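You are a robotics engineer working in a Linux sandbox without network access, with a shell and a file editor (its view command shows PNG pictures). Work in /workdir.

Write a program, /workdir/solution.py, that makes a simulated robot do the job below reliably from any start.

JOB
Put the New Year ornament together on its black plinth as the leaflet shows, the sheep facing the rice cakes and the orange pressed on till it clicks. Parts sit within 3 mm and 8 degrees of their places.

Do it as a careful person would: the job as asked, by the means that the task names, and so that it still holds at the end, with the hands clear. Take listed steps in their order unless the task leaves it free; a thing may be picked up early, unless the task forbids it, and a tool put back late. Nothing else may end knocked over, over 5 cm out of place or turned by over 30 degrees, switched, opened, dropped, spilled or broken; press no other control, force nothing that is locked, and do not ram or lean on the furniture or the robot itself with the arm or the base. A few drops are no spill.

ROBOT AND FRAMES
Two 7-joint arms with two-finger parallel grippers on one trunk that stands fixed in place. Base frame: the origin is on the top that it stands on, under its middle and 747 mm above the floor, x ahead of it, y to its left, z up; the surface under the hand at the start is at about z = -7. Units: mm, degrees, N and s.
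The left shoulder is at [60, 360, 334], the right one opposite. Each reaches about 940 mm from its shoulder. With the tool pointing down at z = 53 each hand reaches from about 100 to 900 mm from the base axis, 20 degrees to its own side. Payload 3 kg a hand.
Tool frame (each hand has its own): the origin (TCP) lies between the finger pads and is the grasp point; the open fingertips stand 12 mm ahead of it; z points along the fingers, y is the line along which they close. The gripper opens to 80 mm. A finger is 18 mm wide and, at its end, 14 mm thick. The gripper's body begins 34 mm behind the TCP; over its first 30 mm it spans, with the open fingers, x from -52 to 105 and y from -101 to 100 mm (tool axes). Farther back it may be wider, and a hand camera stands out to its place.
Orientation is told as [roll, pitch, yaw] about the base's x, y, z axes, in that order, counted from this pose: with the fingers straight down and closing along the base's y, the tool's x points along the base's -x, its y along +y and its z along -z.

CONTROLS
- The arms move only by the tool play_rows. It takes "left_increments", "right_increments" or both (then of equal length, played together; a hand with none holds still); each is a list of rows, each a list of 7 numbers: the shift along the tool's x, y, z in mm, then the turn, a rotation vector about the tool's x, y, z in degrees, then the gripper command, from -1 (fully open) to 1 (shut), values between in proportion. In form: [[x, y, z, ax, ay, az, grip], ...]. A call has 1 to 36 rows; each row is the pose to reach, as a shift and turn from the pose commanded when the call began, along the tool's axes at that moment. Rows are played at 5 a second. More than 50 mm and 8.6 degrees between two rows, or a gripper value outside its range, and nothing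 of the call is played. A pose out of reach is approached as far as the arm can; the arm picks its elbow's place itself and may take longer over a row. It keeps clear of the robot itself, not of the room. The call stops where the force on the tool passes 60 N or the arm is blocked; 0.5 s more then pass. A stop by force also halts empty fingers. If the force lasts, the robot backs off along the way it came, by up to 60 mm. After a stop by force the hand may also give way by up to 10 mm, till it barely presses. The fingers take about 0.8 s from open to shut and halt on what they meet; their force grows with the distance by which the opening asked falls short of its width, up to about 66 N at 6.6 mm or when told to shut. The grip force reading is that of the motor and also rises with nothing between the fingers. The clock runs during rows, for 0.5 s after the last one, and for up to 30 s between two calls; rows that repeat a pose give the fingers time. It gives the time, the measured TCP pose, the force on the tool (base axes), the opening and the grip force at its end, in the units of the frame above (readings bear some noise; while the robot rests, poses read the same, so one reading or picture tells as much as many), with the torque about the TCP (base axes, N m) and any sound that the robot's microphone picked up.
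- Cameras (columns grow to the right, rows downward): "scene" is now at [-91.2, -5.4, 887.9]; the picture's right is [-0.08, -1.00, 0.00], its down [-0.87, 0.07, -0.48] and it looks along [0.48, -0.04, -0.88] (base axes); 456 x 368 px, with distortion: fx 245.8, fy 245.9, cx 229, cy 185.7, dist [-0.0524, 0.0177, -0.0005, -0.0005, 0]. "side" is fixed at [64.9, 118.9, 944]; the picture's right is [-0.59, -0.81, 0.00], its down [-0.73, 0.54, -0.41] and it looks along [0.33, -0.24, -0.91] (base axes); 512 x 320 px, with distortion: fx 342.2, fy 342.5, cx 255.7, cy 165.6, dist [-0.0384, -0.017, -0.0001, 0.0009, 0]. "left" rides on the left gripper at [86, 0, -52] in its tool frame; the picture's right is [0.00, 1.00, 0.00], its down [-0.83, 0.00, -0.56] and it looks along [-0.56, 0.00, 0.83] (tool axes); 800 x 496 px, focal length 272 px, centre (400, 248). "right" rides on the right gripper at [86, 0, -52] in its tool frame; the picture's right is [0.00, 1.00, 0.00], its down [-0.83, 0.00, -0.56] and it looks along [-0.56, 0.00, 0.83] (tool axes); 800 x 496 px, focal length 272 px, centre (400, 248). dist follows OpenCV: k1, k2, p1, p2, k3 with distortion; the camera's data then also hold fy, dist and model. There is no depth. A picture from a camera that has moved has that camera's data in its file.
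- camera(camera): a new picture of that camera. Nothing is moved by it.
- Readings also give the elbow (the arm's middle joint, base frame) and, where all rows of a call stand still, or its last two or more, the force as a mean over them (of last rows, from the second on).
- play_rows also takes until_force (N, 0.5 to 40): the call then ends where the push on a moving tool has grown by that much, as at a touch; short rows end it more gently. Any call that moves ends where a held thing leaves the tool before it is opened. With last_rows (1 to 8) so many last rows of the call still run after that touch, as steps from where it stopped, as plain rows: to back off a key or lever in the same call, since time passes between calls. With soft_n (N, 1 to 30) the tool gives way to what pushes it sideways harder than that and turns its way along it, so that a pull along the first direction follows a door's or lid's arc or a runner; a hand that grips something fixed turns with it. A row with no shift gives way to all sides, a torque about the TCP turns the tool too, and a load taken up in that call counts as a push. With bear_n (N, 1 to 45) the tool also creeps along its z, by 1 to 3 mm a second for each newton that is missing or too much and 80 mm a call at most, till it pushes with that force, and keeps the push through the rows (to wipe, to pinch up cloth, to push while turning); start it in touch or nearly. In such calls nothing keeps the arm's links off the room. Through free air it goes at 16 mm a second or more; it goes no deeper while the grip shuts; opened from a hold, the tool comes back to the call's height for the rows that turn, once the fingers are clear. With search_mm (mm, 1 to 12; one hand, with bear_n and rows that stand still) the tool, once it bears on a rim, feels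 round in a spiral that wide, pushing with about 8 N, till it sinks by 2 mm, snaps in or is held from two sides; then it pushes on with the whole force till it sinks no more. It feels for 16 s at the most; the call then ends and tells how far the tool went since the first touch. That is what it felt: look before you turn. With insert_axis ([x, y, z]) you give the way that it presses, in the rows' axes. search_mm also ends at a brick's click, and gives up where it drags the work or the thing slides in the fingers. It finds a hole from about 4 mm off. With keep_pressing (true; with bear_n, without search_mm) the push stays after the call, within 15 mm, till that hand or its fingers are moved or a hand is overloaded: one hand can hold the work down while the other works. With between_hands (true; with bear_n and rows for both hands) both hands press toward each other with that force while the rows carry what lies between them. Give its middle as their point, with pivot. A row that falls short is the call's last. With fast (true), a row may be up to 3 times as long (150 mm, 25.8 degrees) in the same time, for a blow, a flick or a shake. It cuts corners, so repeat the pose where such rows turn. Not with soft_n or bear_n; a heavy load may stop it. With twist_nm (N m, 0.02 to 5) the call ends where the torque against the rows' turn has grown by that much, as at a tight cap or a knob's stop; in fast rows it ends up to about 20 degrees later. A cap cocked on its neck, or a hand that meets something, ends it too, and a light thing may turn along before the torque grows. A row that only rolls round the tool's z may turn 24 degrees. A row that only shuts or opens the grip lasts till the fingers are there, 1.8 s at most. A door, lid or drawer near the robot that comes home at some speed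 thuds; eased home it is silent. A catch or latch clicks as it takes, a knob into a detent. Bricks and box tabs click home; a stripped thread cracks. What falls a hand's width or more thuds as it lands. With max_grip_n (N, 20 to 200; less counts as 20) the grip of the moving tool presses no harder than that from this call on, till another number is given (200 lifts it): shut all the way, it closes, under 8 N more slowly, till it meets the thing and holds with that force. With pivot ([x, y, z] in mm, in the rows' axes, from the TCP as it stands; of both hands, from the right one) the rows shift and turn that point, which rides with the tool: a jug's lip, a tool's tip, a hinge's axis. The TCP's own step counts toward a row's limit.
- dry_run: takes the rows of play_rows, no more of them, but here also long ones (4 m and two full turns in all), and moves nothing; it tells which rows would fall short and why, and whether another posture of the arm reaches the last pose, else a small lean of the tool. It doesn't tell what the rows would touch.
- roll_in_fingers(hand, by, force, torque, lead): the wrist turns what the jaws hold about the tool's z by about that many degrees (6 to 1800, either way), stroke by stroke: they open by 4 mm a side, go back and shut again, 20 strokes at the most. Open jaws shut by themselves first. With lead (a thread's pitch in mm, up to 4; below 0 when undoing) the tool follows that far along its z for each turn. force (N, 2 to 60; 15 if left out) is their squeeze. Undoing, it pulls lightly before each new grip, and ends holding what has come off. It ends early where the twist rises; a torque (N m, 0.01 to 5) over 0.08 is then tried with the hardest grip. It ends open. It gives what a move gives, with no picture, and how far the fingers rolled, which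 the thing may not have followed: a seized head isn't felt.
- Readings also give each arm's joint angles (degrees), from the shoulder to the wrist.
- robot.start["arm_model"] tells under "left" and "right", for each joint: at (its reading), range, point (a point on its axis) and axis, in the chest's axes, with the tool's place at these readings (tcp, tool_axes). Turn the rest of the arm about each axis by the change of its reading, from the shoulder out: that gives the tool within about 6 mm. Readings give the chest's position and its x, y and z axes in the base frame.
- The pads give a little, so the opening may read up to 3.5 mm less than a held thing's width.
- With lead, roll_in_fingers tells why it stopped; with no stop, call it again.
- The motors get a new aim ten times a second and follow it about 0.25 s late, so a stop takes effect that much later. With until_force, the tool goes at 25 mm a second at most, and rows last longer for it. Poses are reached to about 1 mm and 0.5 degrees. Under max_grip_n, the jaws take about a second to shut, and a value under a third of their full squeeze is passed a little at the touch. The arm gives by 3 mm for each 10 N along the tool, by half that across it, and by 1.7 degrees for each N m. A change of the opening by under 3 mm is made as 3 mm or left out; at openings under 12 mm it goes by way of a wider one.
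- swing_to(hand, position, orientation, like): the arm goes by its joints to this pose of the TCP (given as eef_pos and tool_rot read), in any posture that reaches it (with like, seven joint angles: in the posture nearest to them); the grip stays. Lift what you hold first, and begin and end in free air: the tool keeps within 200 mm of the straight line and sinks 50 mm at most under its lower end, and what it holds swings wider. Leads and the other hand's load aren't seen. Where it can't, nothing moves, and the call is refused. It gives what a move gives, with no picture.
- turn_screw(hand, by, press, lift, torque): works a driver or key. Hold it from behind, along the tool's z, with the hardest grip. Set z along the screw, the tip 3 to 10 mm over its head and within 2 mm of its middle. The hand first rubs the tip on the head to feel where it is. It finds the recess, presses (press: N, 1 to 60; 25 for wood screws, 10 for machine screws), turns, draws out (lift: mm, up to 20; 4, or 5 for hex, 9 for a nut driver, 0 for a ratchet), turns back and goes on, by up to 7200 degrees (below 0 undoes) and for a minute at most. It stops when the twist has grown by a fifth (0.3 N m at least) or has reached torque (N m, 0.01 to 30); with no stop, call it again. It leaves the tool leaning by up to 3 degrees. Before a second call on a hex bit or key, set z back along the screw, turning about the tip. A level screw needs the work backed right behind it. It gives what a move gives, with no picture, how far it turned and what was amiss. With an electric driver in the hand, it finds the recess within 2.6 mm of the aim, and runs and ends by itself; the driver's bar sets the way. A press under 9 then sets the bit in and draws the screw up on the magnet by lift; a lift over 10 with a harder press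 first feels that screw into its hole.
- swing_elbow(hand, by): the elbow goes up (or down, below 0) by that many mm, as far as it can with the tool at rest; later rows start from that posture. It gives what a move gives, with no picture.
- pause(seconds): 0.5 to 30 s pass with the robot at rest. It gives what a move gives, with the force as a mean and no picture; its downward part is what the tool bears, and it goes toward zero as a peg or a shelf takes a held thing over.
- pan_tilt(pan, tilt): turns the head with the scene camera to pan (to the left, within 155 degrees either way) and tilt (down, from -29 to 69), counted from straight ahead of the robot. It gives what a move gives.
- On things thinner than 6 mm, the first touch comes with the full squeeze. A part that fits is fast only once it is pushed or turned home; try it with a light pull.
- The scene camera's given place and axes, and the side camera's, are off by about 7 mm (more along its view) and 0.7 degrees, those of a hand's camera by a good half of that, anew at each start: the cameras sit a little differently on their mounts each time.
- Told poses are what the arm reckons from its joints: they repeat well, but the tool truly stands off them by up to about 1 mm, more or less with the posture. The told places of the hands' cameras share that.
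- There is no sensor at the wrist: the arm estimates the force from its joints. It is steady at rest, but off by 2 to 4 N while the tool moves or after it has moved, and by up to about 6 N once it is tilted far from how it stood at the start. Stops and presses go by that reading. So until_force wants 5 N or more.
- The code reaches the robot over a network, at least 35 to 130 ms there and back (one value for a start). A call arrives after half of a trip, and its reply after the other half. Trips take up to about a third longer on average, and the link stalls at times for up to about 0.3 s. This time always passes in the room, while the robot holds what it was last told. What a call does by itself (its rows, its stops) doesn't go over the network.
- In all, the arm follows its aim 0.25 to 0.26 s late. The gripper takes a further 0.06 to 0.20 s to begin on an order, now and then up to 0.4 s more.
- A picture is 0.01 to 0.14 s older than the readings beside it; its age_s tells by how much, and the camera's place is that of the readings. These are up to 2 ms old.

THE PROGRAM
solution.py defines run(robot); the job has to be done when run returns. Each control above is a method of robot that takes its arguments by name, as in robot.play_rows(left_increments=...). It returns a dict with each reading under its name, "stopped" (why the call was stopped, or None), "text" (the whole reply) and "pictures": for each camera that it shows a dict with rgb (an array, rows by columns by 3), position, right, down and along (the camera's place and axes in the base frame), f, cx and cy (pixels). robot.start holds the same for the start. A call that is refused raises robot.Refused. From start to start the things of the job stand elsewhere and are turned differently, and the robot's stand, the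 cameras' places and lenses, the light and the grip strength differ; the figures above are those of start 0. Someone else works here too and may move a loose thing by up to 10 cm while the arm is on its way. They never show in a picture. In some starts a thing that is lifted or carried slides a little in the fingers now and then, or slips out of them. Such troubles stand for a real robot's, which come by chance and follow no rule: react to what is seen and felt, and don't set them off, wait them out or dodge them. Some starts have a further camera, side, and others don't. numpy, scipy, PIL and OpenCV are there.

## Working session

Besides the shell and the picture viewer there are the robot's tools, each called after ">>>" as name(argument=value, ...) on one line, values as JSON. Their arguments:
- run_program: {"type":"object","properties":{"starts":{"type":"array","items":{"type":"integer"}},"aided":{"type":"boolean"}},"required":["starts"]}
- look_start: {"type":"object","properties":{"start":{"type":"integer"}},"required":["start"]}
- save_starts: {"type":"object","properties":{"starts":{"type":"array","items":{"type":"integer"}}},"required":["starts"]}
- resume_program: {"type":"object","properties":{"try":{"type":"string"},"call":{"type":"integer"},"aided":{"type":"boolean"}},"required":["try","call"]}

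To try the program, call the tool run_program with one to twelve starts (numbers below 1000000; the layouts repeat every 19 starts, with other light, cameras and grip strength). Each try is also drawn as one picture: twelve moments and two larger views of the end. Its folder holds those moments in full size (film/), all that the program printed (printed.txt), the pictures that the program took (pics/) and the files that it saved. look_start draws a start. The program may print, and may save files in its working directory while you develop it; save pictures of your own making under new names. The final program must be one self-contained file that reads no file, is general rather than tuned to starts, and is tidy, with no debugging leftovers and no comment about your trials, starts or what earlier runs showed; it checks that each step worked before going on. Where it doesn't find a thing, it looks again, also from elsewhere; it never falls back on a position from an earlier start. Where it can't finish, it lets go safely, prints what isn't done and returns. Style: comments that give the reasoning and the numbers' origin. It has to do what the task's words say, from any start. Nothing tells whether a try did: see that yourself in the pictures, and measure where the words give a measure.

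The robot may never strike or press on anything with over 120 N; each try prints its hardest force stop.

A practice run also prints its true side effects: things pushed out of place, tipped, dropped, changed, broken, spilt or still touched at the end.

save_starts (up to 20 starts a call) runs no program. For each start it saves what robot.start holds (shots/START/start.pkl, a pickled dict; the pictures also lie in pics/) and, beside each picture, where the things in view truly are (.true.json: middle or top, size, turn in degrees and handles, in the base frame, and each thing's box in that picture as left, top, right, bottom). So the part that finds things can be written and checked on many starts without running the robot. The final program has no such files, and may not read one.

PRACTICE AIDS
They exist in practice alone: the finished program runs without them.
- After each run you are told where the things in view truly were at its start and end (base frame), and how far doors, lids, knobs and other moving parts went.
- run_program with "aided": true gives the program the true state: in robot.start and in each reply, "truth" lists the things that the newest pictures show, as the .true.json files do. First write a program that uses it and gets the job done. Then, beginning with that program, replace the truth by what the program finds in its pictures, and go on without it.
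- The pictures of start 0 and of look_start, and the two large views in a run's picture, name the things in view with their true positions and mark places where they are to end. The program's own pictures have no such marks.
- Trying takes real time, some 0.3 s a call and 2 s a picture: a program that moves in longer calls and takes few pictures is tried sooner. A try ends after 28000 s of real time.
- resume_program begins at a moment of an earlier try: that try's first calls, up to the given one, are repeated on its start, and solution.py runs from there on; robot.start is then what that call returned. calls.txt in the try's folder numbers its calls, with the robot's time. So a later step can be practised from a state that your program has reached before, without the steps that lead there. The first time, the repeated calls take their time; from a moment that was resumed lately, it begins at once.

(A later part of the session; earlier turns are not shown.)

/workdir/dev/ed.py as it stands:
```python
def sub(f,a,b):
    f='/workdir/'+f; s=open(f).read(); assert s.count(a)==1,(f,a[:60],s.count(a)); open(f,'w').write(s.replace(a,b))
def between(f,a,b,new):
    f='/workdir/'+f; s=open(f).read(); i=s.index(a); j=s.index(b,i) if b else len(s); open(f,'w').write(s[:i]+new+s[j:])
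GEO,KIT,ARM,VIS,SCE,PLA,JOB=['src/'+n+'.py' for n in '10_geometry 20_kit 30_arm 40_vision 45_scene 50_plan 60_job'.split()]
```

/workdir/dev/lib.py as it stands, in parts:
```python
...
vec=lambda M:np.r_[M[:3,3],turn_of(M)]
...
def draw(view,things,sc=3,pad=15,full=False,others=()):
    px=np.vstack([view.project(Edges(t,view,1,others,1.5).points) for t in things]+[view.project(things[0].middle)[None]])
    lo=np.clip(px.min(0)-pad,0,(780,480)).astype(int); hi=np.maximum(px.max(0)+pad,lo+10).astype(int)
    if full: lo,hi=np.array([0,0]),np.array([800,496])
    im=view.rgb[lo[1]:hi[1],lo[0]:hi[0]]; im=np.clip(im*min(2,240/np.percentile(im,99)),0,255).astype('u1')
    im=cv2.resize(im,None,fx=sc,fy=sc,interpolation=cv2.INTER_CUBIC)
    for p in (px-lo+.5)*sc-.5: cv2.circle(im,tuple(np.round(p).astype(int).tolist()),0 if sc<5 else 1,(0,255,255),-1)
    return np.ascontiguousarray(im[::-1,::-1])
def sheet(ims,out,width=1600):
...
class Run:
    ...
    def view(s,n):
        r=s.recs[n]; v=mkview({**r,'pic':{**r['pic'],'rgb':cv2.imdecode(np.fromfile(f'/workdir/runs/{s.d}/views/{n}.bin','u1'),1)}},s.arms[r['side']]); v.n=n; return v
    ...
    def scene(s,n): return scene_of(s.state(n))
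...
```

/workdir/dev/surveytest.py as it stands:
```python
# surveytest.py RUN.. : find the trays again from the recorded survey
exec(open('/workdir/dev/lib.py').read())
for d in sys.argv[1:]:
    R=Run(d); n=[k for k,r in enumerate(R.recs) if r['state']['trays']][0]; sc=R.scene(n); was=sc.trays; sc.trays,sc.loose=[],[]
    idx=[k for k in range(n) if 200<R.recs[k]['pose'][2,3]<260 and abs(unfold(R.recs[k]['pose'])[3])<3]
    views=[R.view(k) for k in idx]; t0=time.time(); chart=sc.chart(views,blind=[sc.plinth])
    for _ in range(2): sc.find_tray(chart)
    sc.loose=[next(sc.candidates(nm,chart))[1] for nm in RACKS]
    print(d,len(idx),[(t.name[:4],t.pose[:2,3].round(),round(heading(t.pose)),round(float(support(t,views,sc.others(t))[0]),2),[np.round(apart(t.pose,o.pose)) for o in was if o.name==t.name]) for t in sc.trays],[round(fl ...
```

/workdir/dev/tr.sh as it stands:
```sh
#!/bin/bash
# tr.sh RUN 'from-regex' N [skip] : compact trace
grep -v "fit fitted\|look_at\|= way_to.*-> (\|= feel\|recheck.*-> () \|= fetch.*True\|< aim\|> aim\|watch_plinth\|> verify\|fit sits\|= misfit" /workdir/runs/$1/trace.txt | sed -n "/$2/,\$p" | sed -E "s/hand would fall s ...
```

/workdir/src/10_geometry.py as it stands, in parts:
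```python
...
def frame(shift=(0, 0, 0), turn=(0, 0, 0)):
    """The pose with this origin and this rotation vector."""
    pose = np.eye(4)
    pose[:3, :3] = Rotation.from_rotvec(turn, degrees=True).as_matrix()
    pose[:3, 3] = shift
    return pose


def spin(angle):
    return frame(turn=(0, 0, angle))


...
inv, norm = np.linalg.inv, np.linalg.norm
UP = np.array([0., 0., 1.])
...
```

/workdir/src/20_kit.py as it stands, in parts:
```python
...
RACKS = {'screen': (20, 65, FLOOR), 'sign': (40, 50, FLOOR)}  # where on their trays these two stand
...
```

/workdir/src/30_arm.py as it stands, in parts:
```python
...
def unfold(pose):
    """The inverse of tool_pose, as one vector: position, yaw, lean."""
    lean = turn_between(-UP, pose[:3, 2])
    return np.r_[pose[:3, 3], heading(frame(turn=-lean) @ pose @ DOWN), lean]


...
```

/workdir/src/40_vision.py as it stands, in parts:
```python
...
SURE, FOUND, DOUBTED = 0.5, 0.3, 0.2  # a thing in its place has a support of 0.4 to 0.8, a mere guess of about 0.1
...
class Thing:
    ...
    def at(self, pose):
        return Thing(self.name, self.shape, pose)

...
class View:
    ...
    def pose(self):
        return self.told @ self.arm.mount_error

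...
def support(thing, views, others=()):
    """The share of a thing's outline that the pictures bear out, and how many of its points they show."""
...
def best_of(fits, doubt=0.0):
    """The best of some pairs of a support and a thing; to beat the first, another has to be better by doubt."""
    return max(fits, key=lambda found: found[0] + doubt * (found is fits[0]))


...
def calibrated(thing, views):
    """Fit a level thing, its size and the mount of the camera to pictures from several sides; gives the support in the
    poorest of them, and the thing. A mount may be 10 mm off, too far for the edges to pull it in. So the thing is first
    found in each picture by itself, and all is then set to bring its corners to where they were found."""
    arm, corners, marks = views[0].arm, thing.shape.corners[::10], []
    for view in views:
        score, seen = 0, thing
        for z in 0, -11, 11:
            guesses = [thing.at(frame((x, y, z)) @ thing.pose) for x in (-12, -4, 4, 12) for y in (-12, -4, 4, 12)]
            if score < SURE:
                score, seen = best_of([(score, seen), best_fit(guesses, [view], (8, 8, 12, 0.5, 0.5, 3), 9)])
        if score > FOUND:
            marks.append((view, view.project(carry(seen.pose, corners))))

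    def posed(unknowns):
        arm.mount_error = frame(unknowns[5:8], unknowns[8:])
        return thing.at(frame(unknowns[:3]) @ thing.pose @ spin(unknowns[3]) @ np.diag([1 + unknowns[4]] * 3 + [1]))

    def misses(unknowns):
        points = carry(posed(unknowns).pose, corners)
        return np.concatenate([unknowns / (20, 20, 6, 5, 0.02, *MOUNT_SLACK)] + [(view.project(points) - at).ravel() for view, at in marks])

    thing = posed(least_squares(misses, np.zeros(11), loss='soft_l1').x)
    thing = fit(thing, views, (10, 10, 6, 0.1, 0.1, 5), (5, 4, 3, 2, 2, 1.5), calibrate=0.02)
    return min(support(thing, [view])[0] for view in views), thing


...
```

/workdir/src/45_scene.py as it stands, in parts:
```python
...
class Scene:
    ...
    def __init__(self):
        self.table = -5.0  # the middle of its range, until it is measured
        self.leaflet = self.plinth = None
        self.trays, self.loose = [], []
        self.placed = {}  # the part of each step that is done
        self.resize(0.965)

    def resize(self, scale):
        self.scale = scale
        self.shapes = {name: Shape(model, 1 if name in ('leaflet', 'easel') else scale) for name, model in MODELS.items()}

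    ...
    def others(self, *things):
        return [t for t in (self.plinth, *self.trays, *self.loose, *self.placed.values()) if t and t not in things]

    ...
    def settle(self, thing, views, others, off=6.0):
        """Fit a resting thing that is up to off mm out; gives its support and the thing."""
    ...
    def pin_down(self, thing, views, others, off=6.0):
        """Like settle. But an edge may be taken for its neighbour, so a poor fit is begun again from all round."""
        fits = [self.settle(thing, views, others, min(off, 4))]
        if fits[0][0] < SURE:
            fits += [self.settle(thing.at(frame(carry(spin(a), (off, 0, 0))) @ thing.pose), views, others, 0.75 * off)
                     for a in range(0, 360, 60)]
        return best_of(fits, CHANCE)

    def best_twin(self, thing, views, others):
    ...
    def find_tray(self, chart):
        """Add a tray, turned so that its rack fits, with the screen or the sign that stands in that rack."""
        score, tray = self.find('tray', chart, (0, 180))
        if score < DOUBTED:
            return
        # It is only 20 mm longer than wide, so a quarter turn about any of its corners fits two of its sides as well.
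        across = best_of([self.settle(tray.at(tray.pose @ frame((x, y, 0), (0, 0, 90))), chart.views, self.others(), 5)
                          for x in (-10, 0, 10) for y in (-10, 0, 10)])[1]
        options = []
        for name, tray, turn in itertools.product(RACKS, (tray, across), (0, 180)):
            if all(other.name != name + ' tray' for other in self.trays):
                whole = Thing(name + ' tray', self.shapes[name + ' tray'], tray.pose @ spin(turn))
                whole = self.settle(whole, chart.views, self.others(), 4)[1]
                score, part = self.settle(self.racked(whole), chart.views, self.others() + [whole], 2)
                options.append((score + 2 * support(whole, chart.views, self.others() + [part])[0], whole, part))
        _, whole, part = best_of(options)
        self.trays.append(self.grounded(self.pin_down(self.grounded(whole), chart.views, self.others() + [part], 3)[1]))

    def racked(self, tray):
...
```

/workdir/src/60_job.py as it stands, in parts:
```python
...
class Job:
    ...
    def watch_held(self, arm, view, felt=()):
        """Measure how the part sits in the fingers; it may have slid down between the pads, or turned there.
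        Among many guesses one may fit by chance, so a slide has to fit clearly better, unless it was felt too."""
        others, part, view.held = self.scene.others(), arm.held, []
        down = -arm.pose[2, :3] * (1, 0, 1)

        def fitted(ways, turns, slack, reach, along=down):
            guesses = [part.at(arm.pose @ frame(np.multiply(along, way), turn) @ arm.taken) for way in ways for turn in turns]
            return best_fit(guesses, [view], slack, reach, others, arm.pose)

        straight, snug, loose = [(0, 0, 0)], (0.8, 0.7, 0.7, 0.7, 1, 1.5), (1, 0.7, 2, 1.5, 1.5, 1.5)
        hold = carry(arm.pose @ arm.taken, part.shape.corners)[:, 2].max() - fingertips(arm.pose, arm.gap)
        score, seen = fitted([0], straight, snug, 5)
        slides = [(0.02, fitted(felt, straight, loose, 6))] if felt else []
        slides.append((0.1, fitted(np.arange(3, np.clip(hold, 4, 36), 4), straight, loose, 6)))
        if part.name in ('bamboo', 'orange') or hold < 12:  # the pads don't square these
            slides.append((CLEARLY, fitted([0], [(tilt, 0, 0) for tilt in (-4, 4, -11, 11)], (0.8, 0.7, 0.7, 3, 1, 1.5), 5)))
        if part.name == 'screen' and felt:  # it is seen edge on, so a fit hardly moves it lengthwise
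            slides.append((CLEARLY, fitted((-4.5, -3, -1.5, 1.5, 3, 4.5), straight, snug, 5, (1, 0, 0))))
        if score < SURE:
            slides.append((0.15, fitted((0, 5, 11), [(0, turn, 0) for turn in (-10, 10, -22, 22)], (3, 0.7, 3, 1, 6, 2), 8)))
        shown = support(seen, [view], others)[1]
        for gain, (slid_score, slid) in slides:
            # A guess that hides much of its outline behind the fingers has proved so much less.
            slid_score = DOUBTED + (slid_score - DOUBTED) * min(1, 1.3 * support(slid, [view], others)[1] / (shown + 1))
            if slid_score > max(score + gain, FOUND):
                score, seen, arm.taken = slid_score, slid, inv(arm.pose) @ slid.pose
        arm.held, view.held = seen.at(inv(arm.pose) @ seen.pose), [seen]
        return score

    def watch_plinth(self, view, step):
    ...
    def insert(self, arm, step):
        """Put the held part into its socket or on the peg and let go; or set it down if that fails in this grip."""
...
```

```bash
cd /workdir && export OMP_NUM_THREADS=1 OPENBLAS_NUM_THREADS=1 && cat > /tmp/a.py <<'E'
exec(open('/workdir/dev/lib.py').read())
R=Run('020_start34'); n=[k for k,r in enumerate(R.recs) if r['state']['trays']][0]; sc=R.scene(n)
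for r in R.recs[:n]:
    for t in (r['truth'] or []):
        if 'screen' in t['name'] and r is R.recs[n-2]: print(t)
idx=[k for k in range(n) if 200<R.recs[k]['pose'][2,3]<260 and abs(unfold(R.recs[k]['pose'])[3])<3]
views=[R.view(k) for k in idx]
tray=[t for t in sc.trays if t.name=='screen tray'][0]
vs=sorted(views,key=lambda v:norm(v.pose[:3,3]-tray.middle))[:3]
for dy in range(-8,5,1):
    t=tray.at(frame((0,dy,0))@tray.pose); s,f=sc.settle(t,views,sc.others(tray),3); print(dy,round(support(t,vs,sc.others(tray))[0],2),round(s,2),vec(f.pose))
sheet([draw(v,[tray],2) for v in vs],'/workdir/v/a.png')
E
python3 /tmp/a.py
```

```text
{'name': 'gold screen', 'centre': [370.0, -190.0, 61.0], 'size': [99.0, 6.0, 114.0], 'yaw': -1.0, 'tilt': 0, 'foot_top_z': [4.0, 118.0]}
{'name': 'gold screen board', 'centre': [349.0, -254.0, 10.0], 'size': [178.0, 198.0, 24.0], 'yaw': -1.0, 'tilt': 0, 'foot_top_z': [-1.0, 22.0]}
-8 0.5 0.5 [ 349.58 -258.28   -1.11   -0.3    -0.71   -0.65]
-7 0.47 0.53 [ 349.48 -257.83   -1.47   -0.08   -0.67   -0.73]
-6 0.52 0.53 [ 349.79 -255.71   -0.35   -0.1    -0.64   -0.72]
-5 0.56 0.57 [ 349.6  -255.11   -0.79   -0.29   -0.89   -0.84]
-4 0.59 0.65 [ 349.54 -254.47   -1.63   -0.41   -0.54   -0.71]
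-3 0.56 0.67 [ 349.47 -254.25   -1.88   -0.21   -0.56   -0.73]
-2 0.51 0.68 [ 349.48 -254.06   -1.99   -0.05   -0.54   -0.76]
-1 0.5 0.52 [ 349.69 -252.27   -0.84    0.04   -0.58   -0.79]
0 0.49 0.49 [ 349.67 -250.72   -0.98   -0.53   -0.81   -0.73]
1 0.47 0.52 [ 349.59 -250.19   -1.51   -0.3    -0.64   -0.7 ]
2 0.43 0.52 [ 349.57 -249.84   -1.62   -0.24   -0.59   -0.72]
3 0.42 0.46 [ 349.7  -248.34   -1.04   -0.32   -0.65   -0.68]
4 0.39 0.45 [ 349.63 -247.89   -1.16   -0.37   -0.71   -0.73]
```

View /workdir/v/a.png

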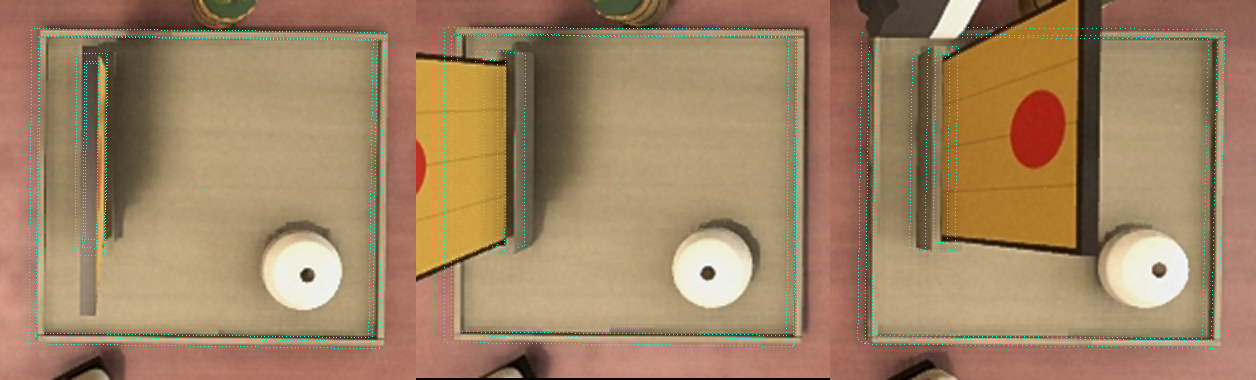

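```bash
cd /workdir && export OMP_NUM_THREADS=1 OPENBLAS_NUM_THREADS=1 && python3 - <<'E'
import sys; sys.path.insert(0,'/workdir/dev')
from ed import *
sub(SCE,'''        fits = [self.settle(thing, views, others, min(off, 4))]
        if fits[0][0] < SURE:
''','''        fits = [self.settle(thing, views, others, min(off, 4))]
        if 'tray' in thing.name:  # set off by its rim's thickness, it still fits fairly
            fits += [self.settle(thing.at(fits[0][1].pose @ frame((x, y, 0))), views, others, 2)
                     for x in (-4, 0, 4) for y in (-4, 0, 4) if x or y]
        if fits[0][0] < SURE:
''')
sub(SCE,'''        self.placed = {}  # the part of each step that is done
''','''        self.placed = {}  # the part of each step that is done
        self.backs = {}  # where each part's back last pointed
''')
sub(SCE,'''        _, whole, part = best_of(options)
''','''        _, whole, part = best_of(options)
        self.backs.setdefault(part.name, part.pose[:3, 1])
''')
sub(SCE,'''                if score > FOUND:
                    self.loose.append(part)
                    break
''','''                if score > FOUND:
                    if name in RACKS and part.pose[:3, 1] @ self.backs.get(name, UP) < 0:  # its two faces look the same
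                        part = part.at(part.pose @ spin(180))
                    self.loose.append(part)
                    break
''')
sub(JOB,'''        arm.held, view.held = seen.at(inv(arm.pose) @ seen.pose), [seen]
''','''        arm.held, view.held = seen.at(inv(arm.pose) @ seen.pose), [seen]
        self.scene.backs[part.name] = seen.pose[:3, 1]
''')
E
python3 dev/surveytest.py 020_start34 020_start33 020_start40; grep -n "! \|> do \|> take\|> put_down\|> look_round\|> search_table" runs/020_start40/trace.txt | sed -E 's/ +/ /g; s/\. / /g' | cut -c1-190 | head -90
```

```text
020_start34 6 [('sign', array([352., 250.]), -1, 0.58, [array([0., 0.])]), ('scre', array([ 349., -254.]), -1, 0.56, [array([4., 0.])])] [0.56, 0.75] 15
020_start33 6 [('scre', array([ 365., -234.]), -80, 0.52, [array([0., 0.])]), ('sign', array([308., 269.]), -84, 0.63, [array([0., 0.])])] [0.62, 0.61] 13
020_start40 6 [('sign', array([365., 158.]), -105, 0.46, [array([0., 0.])]), ('scre', array([ 319., -362.]), -77, 0.49, [array([0., 0.])])] [0.57, 0.59] 14
55: 77 53 > do screen
56: 81 54 > take screen[ 385.3 -367.3 -0.9 -0.1 -0 -77.1] Pick(right [ -25 -30 30 137 0 73 -104.] grip[ 0 0 86.2 180 0 -0 0 ] w5.9)
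303: 232 105 > put_down right [ 275 -140.9 10.6 -15.1 0 0 0 ]
374: 279 118 ! put_down there is no place to set the screen down
375: 279 118 ! insert there is no place to set the screen down
376: 279 118 > look_round
620: 429 169 > put_down right [ 274.7 -140.7 10.5 -15 0 0 0 ]
699: 482 180 ! put_down there is no place to set the screen down
700: 482 180 ! insert there is no place to set the screen down
701: 482 180 > look_round
945: 634 222 > put_down right [ 274.8 -140.8 10.2 -15.1 0 0 0 ]
1030: 691 231 ! insert the screen would not go in from this grip
1031: 691 231 > look_round
1039: 705 232 > take screen[ 384 -367.3 -0.4 0.4 -0.4 -77.5] Pick(right [ 23 -30 -30 137 0 73 76.] grip[ 0 0 86.2 0 0 -0 0 ] w5.9)
1043: 710 232 ! take the screen is not where it was
1044: 710 232 ! fetch the screen is not where it was
1045: 710 232 > look_round
1053: 728 233 > take screen[ 384.1 -367.4 -0.3 0.4 -0.3 -77.5] Pick(left [ 66 -30 0 137 0 73 -11.] grip[ 0 0 86.2 0 0 -0 0 ] w5.9)
1161: 801 243 > do bamboo
1162: 810 244 > take bamboo[257.8 259.1 -8.7 0.2 -0.5 111.6] Pick(right [ 69 -30 0 137 0 73 77.] grip[ 0.6 -1.9 55.8 -120 13 -7.5 0 ] w19.0)
1203: 836 249 > do bamboo
1205: 841 273 > take bamboo[ 437.1 -458 7.8 -9.3 121.7 -121.3] Pick(right [-32 -30 0 137 0 73 47.] grip[-0 -3.5 54.5 90 45 -0 0 ] w20.4)
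1218: 852 275 > put_down right [203.9 -92.9 10.6 -15 0 0 0 ] [27]
1238: 875 278 > take bamboo[379.3 197.2 -1.5 0.1 -0 -9.9] Pick(left [ 31 -30 0 137 0 73 -39.] grip[ -0.6 -1.9 55.8 -60 13 7.5 -0 ] w19.0)
1282: 902 287 > do large cake
1283: 907 289 > take large cake[ 311.8 131.5 -3.4 0.2 -0.1 -179.7] Pick(left [ 36 -30 0 137 0 73 66.] grip[ 2.8 0 21.4 0 0 15 -0 ] w54.9)
1326: 939 291 > do small cake
1327: 943 293 > take small cake[ 260.3 -332.7 -4.7 -0.5 -0.1 176 ] Pick(left [ 74 -30 0 137 0 73 -50.] grip[ 0 0 17.8 0 0 -0 0 ] w43.1)
1330: 947 293 ! take the small cake is turned another way than it seemed
1331: 947 293 ! fetch the small cake is turned another way than it seemed
1332: 947 293 > look_round
1343: 962 298 > take small cake[ 260.5 -330.4 -2.3 -0.1 0.1 -178.2] Pick(left [ 74 -30 0 137 0 73 -44.] grip[ 0 0 13.8 0 0 -0 0 ] w43.1)
1381: 987 300 > do orange
1382: 991 300 > take orange[ 341.6 44.5 -9.1 0.1 -0.2 -173.7] Pick(left [ 48 -30 0 137 0 73 -50.] grip[ 0 0 14.8 0 0 -0 0 ] w29.4)
1428:1017 303 > do sign
1429:1021 303 > take sign[ 401.8 107.7 -2.4 0.6 0.1 -104.3] Pick(left [ 31 -30 0 137 0 73 -73.] grip[ -1.8 0 58.7 0 0 -15 0 ] w5.9)
1445:1036 304 ! bring the sheep has been moved
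1446:1036 304 ! insert the sheep has been moved
1447:1036 304 > look_round
1505:1082 306 > do sheep
1506:1082 306 > look_round
1515:1097 313 > take sheep[ 294.6 -249.6 -8.5 -0.2 -0 50.7] Pick(left [ 93 -30 -30 137 0 73 109.] grip[ 2 0 31.5 0 0 -0 0 ] w21.4)
```

```bash
cd /workdir && grep "calibrate\|< survey" runs/020_start40/trace.txt | cut -c1-250; W=150 dev/tr.sh 020_start40 '> do screen' 60
```

```text
  14    1    > calibrate left (view0, view1)
  31    8    < calibrate -> ([6], plinth[287.6 -88.4  -6.6   0.2   0.2 164.9]) [ 2.37  1.17  0.7   0.21 -0.11  0.17]
  53    8    > calibrate right (view9, view10)
  66   17    < calibrate -> ((view9, view10, view11, view12, view13), plinth[288.2 -90.2 -10.6  -0.    0.2 164.9]) [ 3.26 -4.69  3.03 -0.64  0.09 -0.39]
  77   53  < survey -> None scale 0.980 table -8.6 plinth[288.4 -89.4  -8.6   0.    0.  165. ] sign tray[ 364.6  157.9   -7.4    0.6    0.  -105.1] screen tray[ 319.  -362.2   -7.1    0.8   -0.6  -77.2] screen[ 385.3 -367.3   -0.9   -0.1   -0.   -77.
 77 53 > do screen
 81 54 > take screen[ 385.3 -367.3 -0.9 -0.1 0 -77.1] Pick(right [ -25 -30 30 137 0 73 -104.] grip[ 0 0 86.2 180 0 0 0 ] w5.9)
 84 54 settle screen (view18) 0.58 [ 0.29 0.73 -0.12 0.33 0 0 ]
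 86 54 settle screen (view18, view19) 0.56 [ 0.11 0.96 -0.18 0.43 0 0.03]
 88 54 play r 9 [ 0.1 0.5 24.9 -0.3 0.3 -0.4 0.6] uf8.0 | pos [385.3, -367.9, 84.7] F [0.0, -0.1, 1.7] gap 17.4 0.1 | 
 89 54 play r 2 [ 0 0 0 0 0 0 1.] {} | pos [385.3, -367.9, 84.7] F [-0.1, -0.3, 1.9] gap 5.8 60.9 | 
 91 55 = watch_held right view20 -> 0.28 [ 0.42 -0.81 85.86 -179.79 -0.44 -0.04 0 ]
 91 55 > insert right screen
 95 57 = watch_held right view21 -> 0.32 [ 0.52 -0.65 85.92 -179.7 -0.19 -0.16 0 ]
 96 57 = bring right ((0, [ 274.6 -140.5 11 -15 0 0 0 ])) -> [ 274.6 -140.5 11 -15 0 0 0 ] 
 97 58 = watch_held right view22 -> 0.32 [ 0.66 -0.9 85.84 -179.87 -0.25 -0.25 0 ]
 98 58 play r 5 [-0.9 -1 19.8 0.4 0.3 0.3 1 ] uf8.0 | pos [275.1, -139.9, 113.4] F [0.0, 0.1, 1.7] gap 5.8 61.3 | 
 99 60 = watch_held right view23 -> 0.37 [ 0.63 -0.79 85.9 -179.94 -0.14 -0.32 0 ]
 99 60 > lower right [ 274.9 -140.8 10.6 -15.1 0 0 0 ] 11.76
 103 60 play r 8 [ 0.1 -0.4 15.3 0.4 0.3 -0.2 1 ] uf8.0 | pos [274.9, -139.9, 109.9] F [1.0, 0.5, 1.0] gap 5.8 61.2 | TOUCH 
 104 61 = watch_held right view24 -> 0.32 [ 0.67 -0.85 85.74 -179.91 -0.28 -0.07 0 ]
 107 61 play r 8 [0 0.1 15.1 -0.3 0.1 0.3 1 ] uf8.0 | pos [275.5, -140.1, 109.7] F [-0.2, -0.2, 1.1] gap 5.8 61.1 | TOUCH 
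 108 63 = watch_held right view25 -> 0.36 [ 0.64 -0.78 85.88 -179.82 -0.19 -0.24 0 ]
 113 63 play r 8 [-0.3 -0.4 15.1 0.3 0.2 -0.3 1 ] uf8.0 | pos [273.4, -139.1, 109.8] F [0.1, 0.1, 0.8] gap 5.8 61.3 | TOUCH 
 114 65 = watch_held right view26 -> 0.31 [ 0.49 -0.81 85.79 179.99 -0.37 0.02 0 ]
 119 65 play r 8 [ 0.3 0.1 15.1 0 -0.1 0 1 ] uf8.0 | pos [275.1, -138.9, 110.1] F [-1.7, -0.6, 7.2] gap 5.8 61.3 | TOUCH 
 120 66 = watch_held right view27 -> 0.37 [ 0.62 -0.7 85.99 179.96 -0.34 -0.33 0 ]
 125 66 play r 8 [ 0.1 0.1 15.7 -0.2 -0.1 -0.2 1 ] uf8.0 | pos [274.5, -140.6, 110.0] F [1.3, -1.5, 0.1] gap 5.8 61.3 | TOUCH 
 126 68 = watch_held right view28 -> 0.36 [ -1.23 -0.81 85.96 -179.56 -0.14 -0.24 0 ]
 131 68 play r 8 [-0.3 -0.2 14.9 0.1 0.1 -0.4 1 ] uf8.0 | pos [278.5, -140.6, 109.7] F [0.0, -1.6, 2.4] gap 5.8 60.7 | TOUCH 
 132 70 = watch_held right view29 -> 0.39 [ -0.85 -0.79 85.92 -179.84 -0.21 -0.2 0 ]
 137 70 play r 8 [-0.5 -0.3 14.8 0 0.1 -0.1 1 ] uf8.0 | pos [274.6, -139.5, 110.2] F [1.6, 0.0, 1.7] gap 5.8 61.1 | TOUCH 
 138 71 = watch_held right view30 -> 0.40 [ -0.69 -0.54 85.84 -179.91 -0.19 -0.28 0 ]
 139 71 < lower -> False 
 143 72 = watch_held right view31 -> 0.39 [ -1.11 -0.72 85.9 -179.54 0.04 -0.17 0 ]
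 144 72 = bring right ((0, [ 274.9 -140.8 10.6 -15.1 0 0 0 ])) -> [ 274.9 -140.8 10.6 -15.1 0 0 0 ] 
 145 74 = watch_held right view32 -> 0.40 [ -0.95 -0.56 85.95 -179.68 0.01 -0.32 0 ]
 146 74 play r 5 [-0.1 -0.2 18.5 0.2 0.2 -0.2 1 ] uf8.0 | pos [276.1, -140.1, 114.1] F [0.2, -0.1, 1.8] gap 5.8 61.1 | 
 147 75 = watch_held right view33 -> 0.38 [ -1.04 -0.91 85.95 -179.59 0.04 -0.31 0 ]
 147 76 > lower right [ 274.9 -140.8 10.4 -15.1 0 0 0 ] 11.76
 151 76 play r 8 [ 0.7 0.3 15.1 0.1 0.2 -0.2 1 ] uf8.0 | pos [277.0, -140.3, 109.8] F [0.5, 0.1, 1.8] gap 5.8 61.2 | TOUCH 
 152 77 = watch_held right view34 -> 0.40 [ -0.87 -0.97 85.85 -179.71 -0.12 -0.32 0 ]
 155 77 play r 8 [ 0.2 0 15.3 0 0.2 0.3 1 ] uf8.0 | pos [277.3, -140.1, 109.6] F [-0.5, -0.5, 1.5] gap 5.8 60.9 | TOUCH 
 156 79 = watch_held right view35 -> 0.40 [ -0.93 -0.81 85.9 -179.69 -0.14 -0.29 0 ]
 161 79 play r 8 [ 0.3 -0.1 15.4 0.2 -0.2 0.3 1 ] uf8.0 | pos [274.8, -139.8, 109.7] F [1.2, -1.2, 0.0] gap 5.8 61.2 | TOUCH 
 162 81 = watch_held right view36 -> 0.39 [ -1.14 -0.68 86.05 -179.72 -0.08 -0.13 0 ]
 167 81 play r 8 [ 0.5 0 15 -0.4 0 0.2 1 ] uf8.0 | pos [276.6, -138.9, 109.4] F [-0.1, -1.8, 2.2] gap 5.8 61.1 | TOUCH 
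 168 83 = watch_held right view37 -> 0.41 [ -0.94 -0.87 86.01 -179.81 -0.17 -0.32 0 ]
 173 83 play r 8 [-0.6 -0.2 15 0 -0.3 -0.2 1 ] uf8.0 | pos [275.5, -140.9, 109.8] F [0.4, -0.4, 1.2] gap 5.8 61.1 | TOUCH 
 174 84 = watch_held right view38 -> 0.42 [ -1.1 -0.85 85.95 -179.59 -0.04 -0.28 0 ]
 179 84 play r 8 [-0.3 0.4 14.6 -0.1 0.1 0 1 ] uf8.0 | pos [278.2, -140.7, 109.3] F [0.6, -0.7, 2.2] gap 5.8 60.7 | TOUCH 
 180 86 = watch_held right view39 -> 0.38 [ -1.04 -0.9 85.92 -179.63 0.06 -0.36 0 ]
 183 86 play r 8 [0 -0.1 15.3 0.3 0.2 0.1 1 ] uf8.0 | pos [274.2, -139.3, 109.3] F [0.6, -1.1, 1.8] gap 5.8 61.0 | TOUCH 
 184 88 = watch_held right view40 -> 0.40 [ -1.02 -0.8 86.09 -179.73 -0.18 -0.45 0 ]
 185 88 < lower -> False 
 189 90 = watch_held right view41 -> 0.41 [ -1.14 -0.88 85.98 -179.51 0.09 -0.41 0 ]
 190 90 = bring right ((0, [ 274.9 -140.8 10.4 -15.1 0 0 0 ])) -> [ 274.9 -140.8 10.4 -15.1 0 0 0 ] 
 191 91 = watch_held right view42 -> 0.41 [ -1.11 -0.78 86.1 -179.58 -0.02 -0.69 0 ]
 192 91 play r 5 [ 0.9 -0.2 19.3 0.2 0.3 -0.4 1 ] uf8.0 | pos [275.4, -140.0, 114.5] F [0.4, -0.6, 0.5] gap 5.8 61.1 | 
 193 92 = watch_held right view43 -> 0.39 [ -1.16 -1.04 85.99 -179.54 0.01 -0.52 0 ]
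 193 93 > lower right [ 275 -140.9 10.6 -15.1 0 0 0 ] 11.76
 197 93 play r 8 [-0.2 -0.4 14.8 0.1 0.2 0.4 1 ] uf8.0 | pos [276.6, -139.8, 109.6] F [-0.3, -0.1, 1.8] gap 5.8 61.2 | TOUCH 
 198 94 = watch_held right view44 -> 0.38 [ -1.11 -0.51 86.15 -179.85 -0.16 -0.46 0 ]
 203 94 play r 8 [-1 -1 15.1 0.2 0.1 -0.1 1 ] uf8.0 | pos [276.7, -140.7, 109.6] F [-1.2, -1.5, -0.6] gap 5.8 61.2 | TOUCH 
 204 96 = watch_held right view45 -> 0.40 [ -1.04 -0.88 86.02 -179.71 -0.1 -0.46 0 ]
```

```bash
cd /workdir && export OMP_NUM_THREADS=1 OPENBLAS_NUM_THREADS=1 && grep "< calibrate" runs/020_start37/trace.txt | cut -c1-250; (python3 dev/caltest.py 0.7 020_start37 020_start37 020_start37 > /tmp/c1.txt &); python3 dev/caltest.py 0 020_start37 020_start40 020_start35; sleep 10; cat /tmp/c1.txt; python3 dev/truthlog.py 020_start37 'ornament plinth' | head -3;  python3 dev/truthlog.py 020_start40 'ornament plinth' | head -3; cat dev/truthlog.py
```

```text
  31    8    < calibrate -> ([6], plinth[ 294.4 -124.4   -0.2    0.6    0.3  102.7]) [ 0.47  0.91 -0.71 -0.42 -0.12 -0.04]
  66   19    < calibrate -> ((view9, view10, view11, view12, view13), plinth[ 295.3 -123.     0.9    0.3   -0.3  102.5]) [-4.76  0.28 -0.84  0.29  0.56 -0.25]
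start37 l 6 0.61 0.60 [ 0.  1. -2.] [ 0.1 -0.9  1.  -0.1 -0.   0. ] -0.001 -0.8 24
start37 r 5 0.46 0.53 [-5. -1. -0.] [ 1.  -3.9  0.9 -0.3 -0.4 -0.1] -0.001 -1.0 21
start40 l 6 0.53 0.57 [ 2. -1.  2.] [-0.2  1.8 -1.5  0.2  0.  -0. ] 0.000 1.9 20
start40 r 5 0.53 0.51 [ 4. -3.  1.] [ 1.   1.7 -3.4  0.2  0.1  0. ] 0.001 2.9 19
start35 l 5 0.30 0.59 [ 4.  7. -6.] [ 0.8 -2.6  4.9 -0.4  0.1  0.2] -0.035 -2.0 22
start37 l 6 0.53 0.59 [-2. -3. -1.] [ 0.2 -1.   1.1 -0.1 -0.   0. ] -0.002 -0.8 25
start37 r 5 0.37 0.53 [-1. -2.  3.] [ 0.9 -3.8  0.7 -0.3 -0.4 -0.1] -0.001 -1.0 21
start37 l 6 0.47 0.60 [-2.  3.  1.] [ 0.1 -1.   1.  -0.1 -0.   0. ] -0.001 -0.9 22
start37 r 5 0.57 0.53 [-1. -1. -2.] [ 0.9 -3.8  0.8 -0.3 -0.4 -0.1] -0.001 -0.9 17
start37 l 6 0.62 0.60 [ 1.  2. -6.] [ 0.1 -1.1  1.  -0.2 -0.   0. ] -0.001 -0.9 20
# true pose of things by name along a run: truthlog.py RUN name
exec(open('/workdir/dev/lib.py').read())
R=Run(sys.argv[1]); last=None
for n,r in enumerate(R.recs):
    c=sorted([(tuple(t['centre']),t['yaw'],t['tilt']) for t in r['truth'] or [] if TN.get(t['name'])==sys.argv[2]])
    new=[x for x in c if x not in (last or [])]
    if new: print(n,r['call'],*new,end=' | ')
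    last=(last or [])+new
```

```bash
cd /workdir && export OMP_NUM_THREADS=1 OPENBLAS_NUM_THREADS=1 && sed -n 1,60p src/30_arm.py && cat > /tmp/a.py <<'E'
exec(open('/workdir/dev/lib.py').read())
ims=[]
for d,n in ('020_start37',11),('020_start40',11):
    R=Run(d); v=R.view(n); f=v.fingers; v.fingers=[]
    ims.append(draw(v,f,2,full=True)[:600])
sheet(ims,'/workdir/v/a.png')
E
python3 /tmp/a.py
```

```text
# ---------------------------------------------------------------- the arms

SIDE = {'left': 1, 'right': -1}
OPEN = 80.0
SPARE, RELEASE = 12.0, 10.0  # the jaws are this much wider than a part as they come, and as they go
ROW_MM, ROW_DEGREES = 40.0, 8.0  # a little under the limits of play_rows

# The hand in the tool frame, from the robot's description and from pictures taken by the other hand.
HAND = Shape([
    ('white', np.vstack([box(19, 100, (-34, -35)), box(23, 104, (-45, -46)), box(32, 104, (-95, -128))])),
    ('black', box((-53, -25), 17, (-84, -43))),  # the small box opposite the camera
    ('black', np.array([[x, y, z] for x, z in ((73, -62), (96, -46), (116, -70), (95, -88), (30, -102), (30, -86))
                        for y in (-15, 15)])),  # the camera on its stalk
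    ('white', lathe([(46, -105), (46, -200)], sides=12)),  # the last link
    ('white', box(28, (0, 92), (-160, -112)))])  # and the buttons on it
CAMERA, SIGHT = np.array([86., 0, -52]), np.array([-0.56, 0, 0.83])  # where its camera sits and looks
# One finger, with its pad's face at y = 0.
FINGER = Shape([('black', box(9, (0, 14), (-7, 12))),
                ('white', np.vstack([box(9.5, (5, 14.5), (-6, -7)), box(11, (4, 26.5), (-22, -35))]))])
# The arms' bases with their plates, and the head's pole, as seen in the pictures.
TRUNK = Shape([('white', lathe([(92, 0), (75, 420)], (60, y), 12)) for y in (360, -360)]
              + [('dark', box((-60, 162), (y - 97, y + 97), (-5, 8))) for y in (360, -360)]
              + [('dark', lathe([(60, 0), (40, 600)], (-20, 0), 12))])

# An arm that waits is turned out and back, so that neither its shoulder nor its elbow juts towards the work.
# These are its joints then, and the left arm's shoulder and upper arm as far as the robot's guard keeps off them.
PARKED = np.array([-130., -10, 0, 125, 0, 65, -45])
WAITING = Shape([('white', carry(frame((60, 360, 334), (0, 0, 130)), disc([(45, -155), (78, -110), (78, 110), (45, 155)], 0))),
                 ('white', np.vstack([lathe([(78, 334)], (60, 360), 12), lathe([(120, 620), (95, 730)], (70, 350), 12)]))])


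def finger_frames(gap):
    return [frame((0, gap / 2, 0)), frame((0, -gap / 2, 0), (0, 0, 180))]


def fingertips(pose, gap):
    """The height of the fingers' lowest corner."""
    return min(carry(pose @ finger, FINGER.corners)[:, 2].min() for finger in finger_frames(gap))


def tool_pose(position, yaw=0.0, lean=(0, 0, 0)):
    """The tool pointing down, turned by yaw and then leant by a level rotation vector."""
    return frame(position, lean) @ spin(yaw) @ DOWN


def unfold(pose):
    """The inverse of tool_pose, as one vector: position, yaw, lean."""
    lean = turn_between(-UP, pose[:3, 2])
    return np.r_[pose[:3, 3], heading(frame(turn=-lean) @ pose @ DOWN), lean]


def line(start, goal, extra_turn=0, step=ROW_MM, bow=0.0):
    """Poses from start to goal, a row apart. Lean and yaw change apart, so the hand never leans more
    than at one of the ends; extra_turn (+-360) takes the yaw the long way round, and bow bends the
    middle of the way forward."""
    a = unfold(start)
    change = unfold(goal) - a
    change[3] = wrap(change[3]) + extra_turn
```

View /workdir/v/a.png

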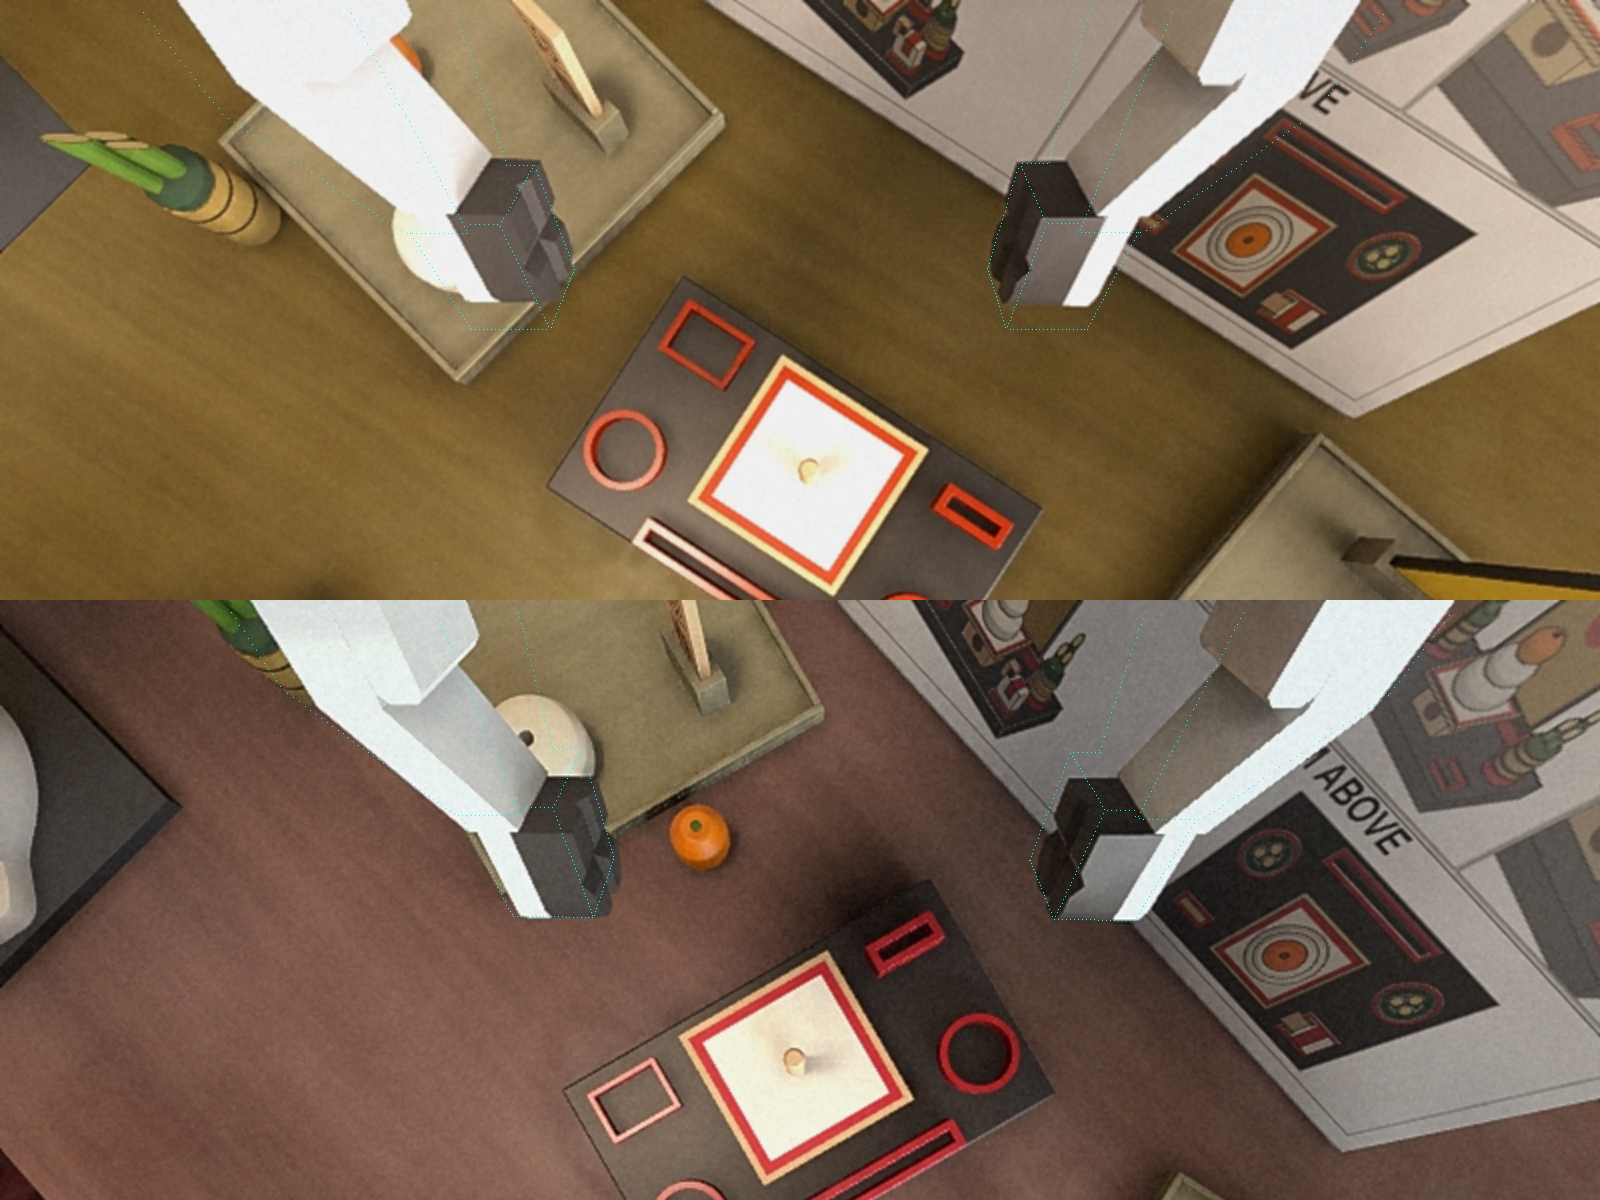

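```bash
cd /workdir && export OMP_NUM_THREADS=1 OPENBLAS_NUM_THREADS=1 && cat > /tmp/a.py <<'E'
exec(open('/workdir/dev/lib.py').read())
ims=[]
for d,side in ('020_start37','left'),('020_start33','right'),('020_start31','right'):
    R=Run(d); idx=[k for k,r in enumerate(R.recs[:18]) if r['side']==side]
    print(d,[R.recs[k]['gap'] for k in idx],R.recs[0]['pic']['f'],R.recs[0]['pic']['cx'],R.recs[0]['pic']['cy'])
    m=np.median([R.view(k).rgb for k in idx],0).astype('u1')
    for x in 220,500:
        im=cv2.resize(m[325:435,x:x+85],None,fx=6,fy=6,interpolation=cv2.INTER_CUBIC); im=(255*(im/255)**.6).astype('u1'); ims.append(im)
sheet(ims,'/workdir/v/a.png')
E
python3 /tmp/a.py; sed -n 1,181p src/10_geometry.py | grep -A12 "^def box\|^class Shape" | head -90
```

```text
020_start37 [80.1, 80.1, 80.1, 80.1, 80.1, 80.1, 80.1, 80.1, 80.1] 272.0 400.0 248.0
020_start33 [80.0, 80.0, 80.0, 80.0, 80.0, 80.0, 80.0, 80.0, 80.0] 272.0 400.0 248.0
020_start31 [80.1, 80.1, 80.1, 80.1, 80.1, 80.1, 80.1, 80.1, 80.1] 272.0 400.0 248.0
def box(x, y, z):
    """Corners of a box; each side is a (from, to) pair, or one number for that much either way."""
    return np.array(list(itertools.product(*[(-a, a) if np.isscalar(a) else a for a in (x, y, z)])), float)


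def lathe(profile, at=(0, 0), sides=24):
    """Points of the solid that a list of (radius, height) sweeps round an upright axis."""
    a = np.arange(sides) * 2 * np.pi / sides
    return np.vstack([np.c_[at[0] + r * np.cos(a), at[1] + r * np.sin(a), np.full(sides, z)] for r, z in profile])


def lump(centre, radii, power):
    """Points of a rounded box: a ball at power 1, boxier towards 0."""
--
class Shape:
    """A solid made of painted convex pieces; it serves both for seeing and for keeping clear."""

    def __init__(self, pieces, scale=1.0):
        self.paints = np.array([list(PAINTS).index(paint) for paint, _ in pieces])
        self.pieces = [np.asarray(points, float) * scale for _, points in pieces]
        planes, edges, triangles = [], [], []
        for k, points in enumerate(self.pieces):
            hull = ConvexHull(points)
            faces = hull.equations
            planes.append(faces[np.unique(faces.round(4), axis=0, return_index=True)[1]])
            triangles.append(points[hull.simplices])
            for corner in range(3):
```

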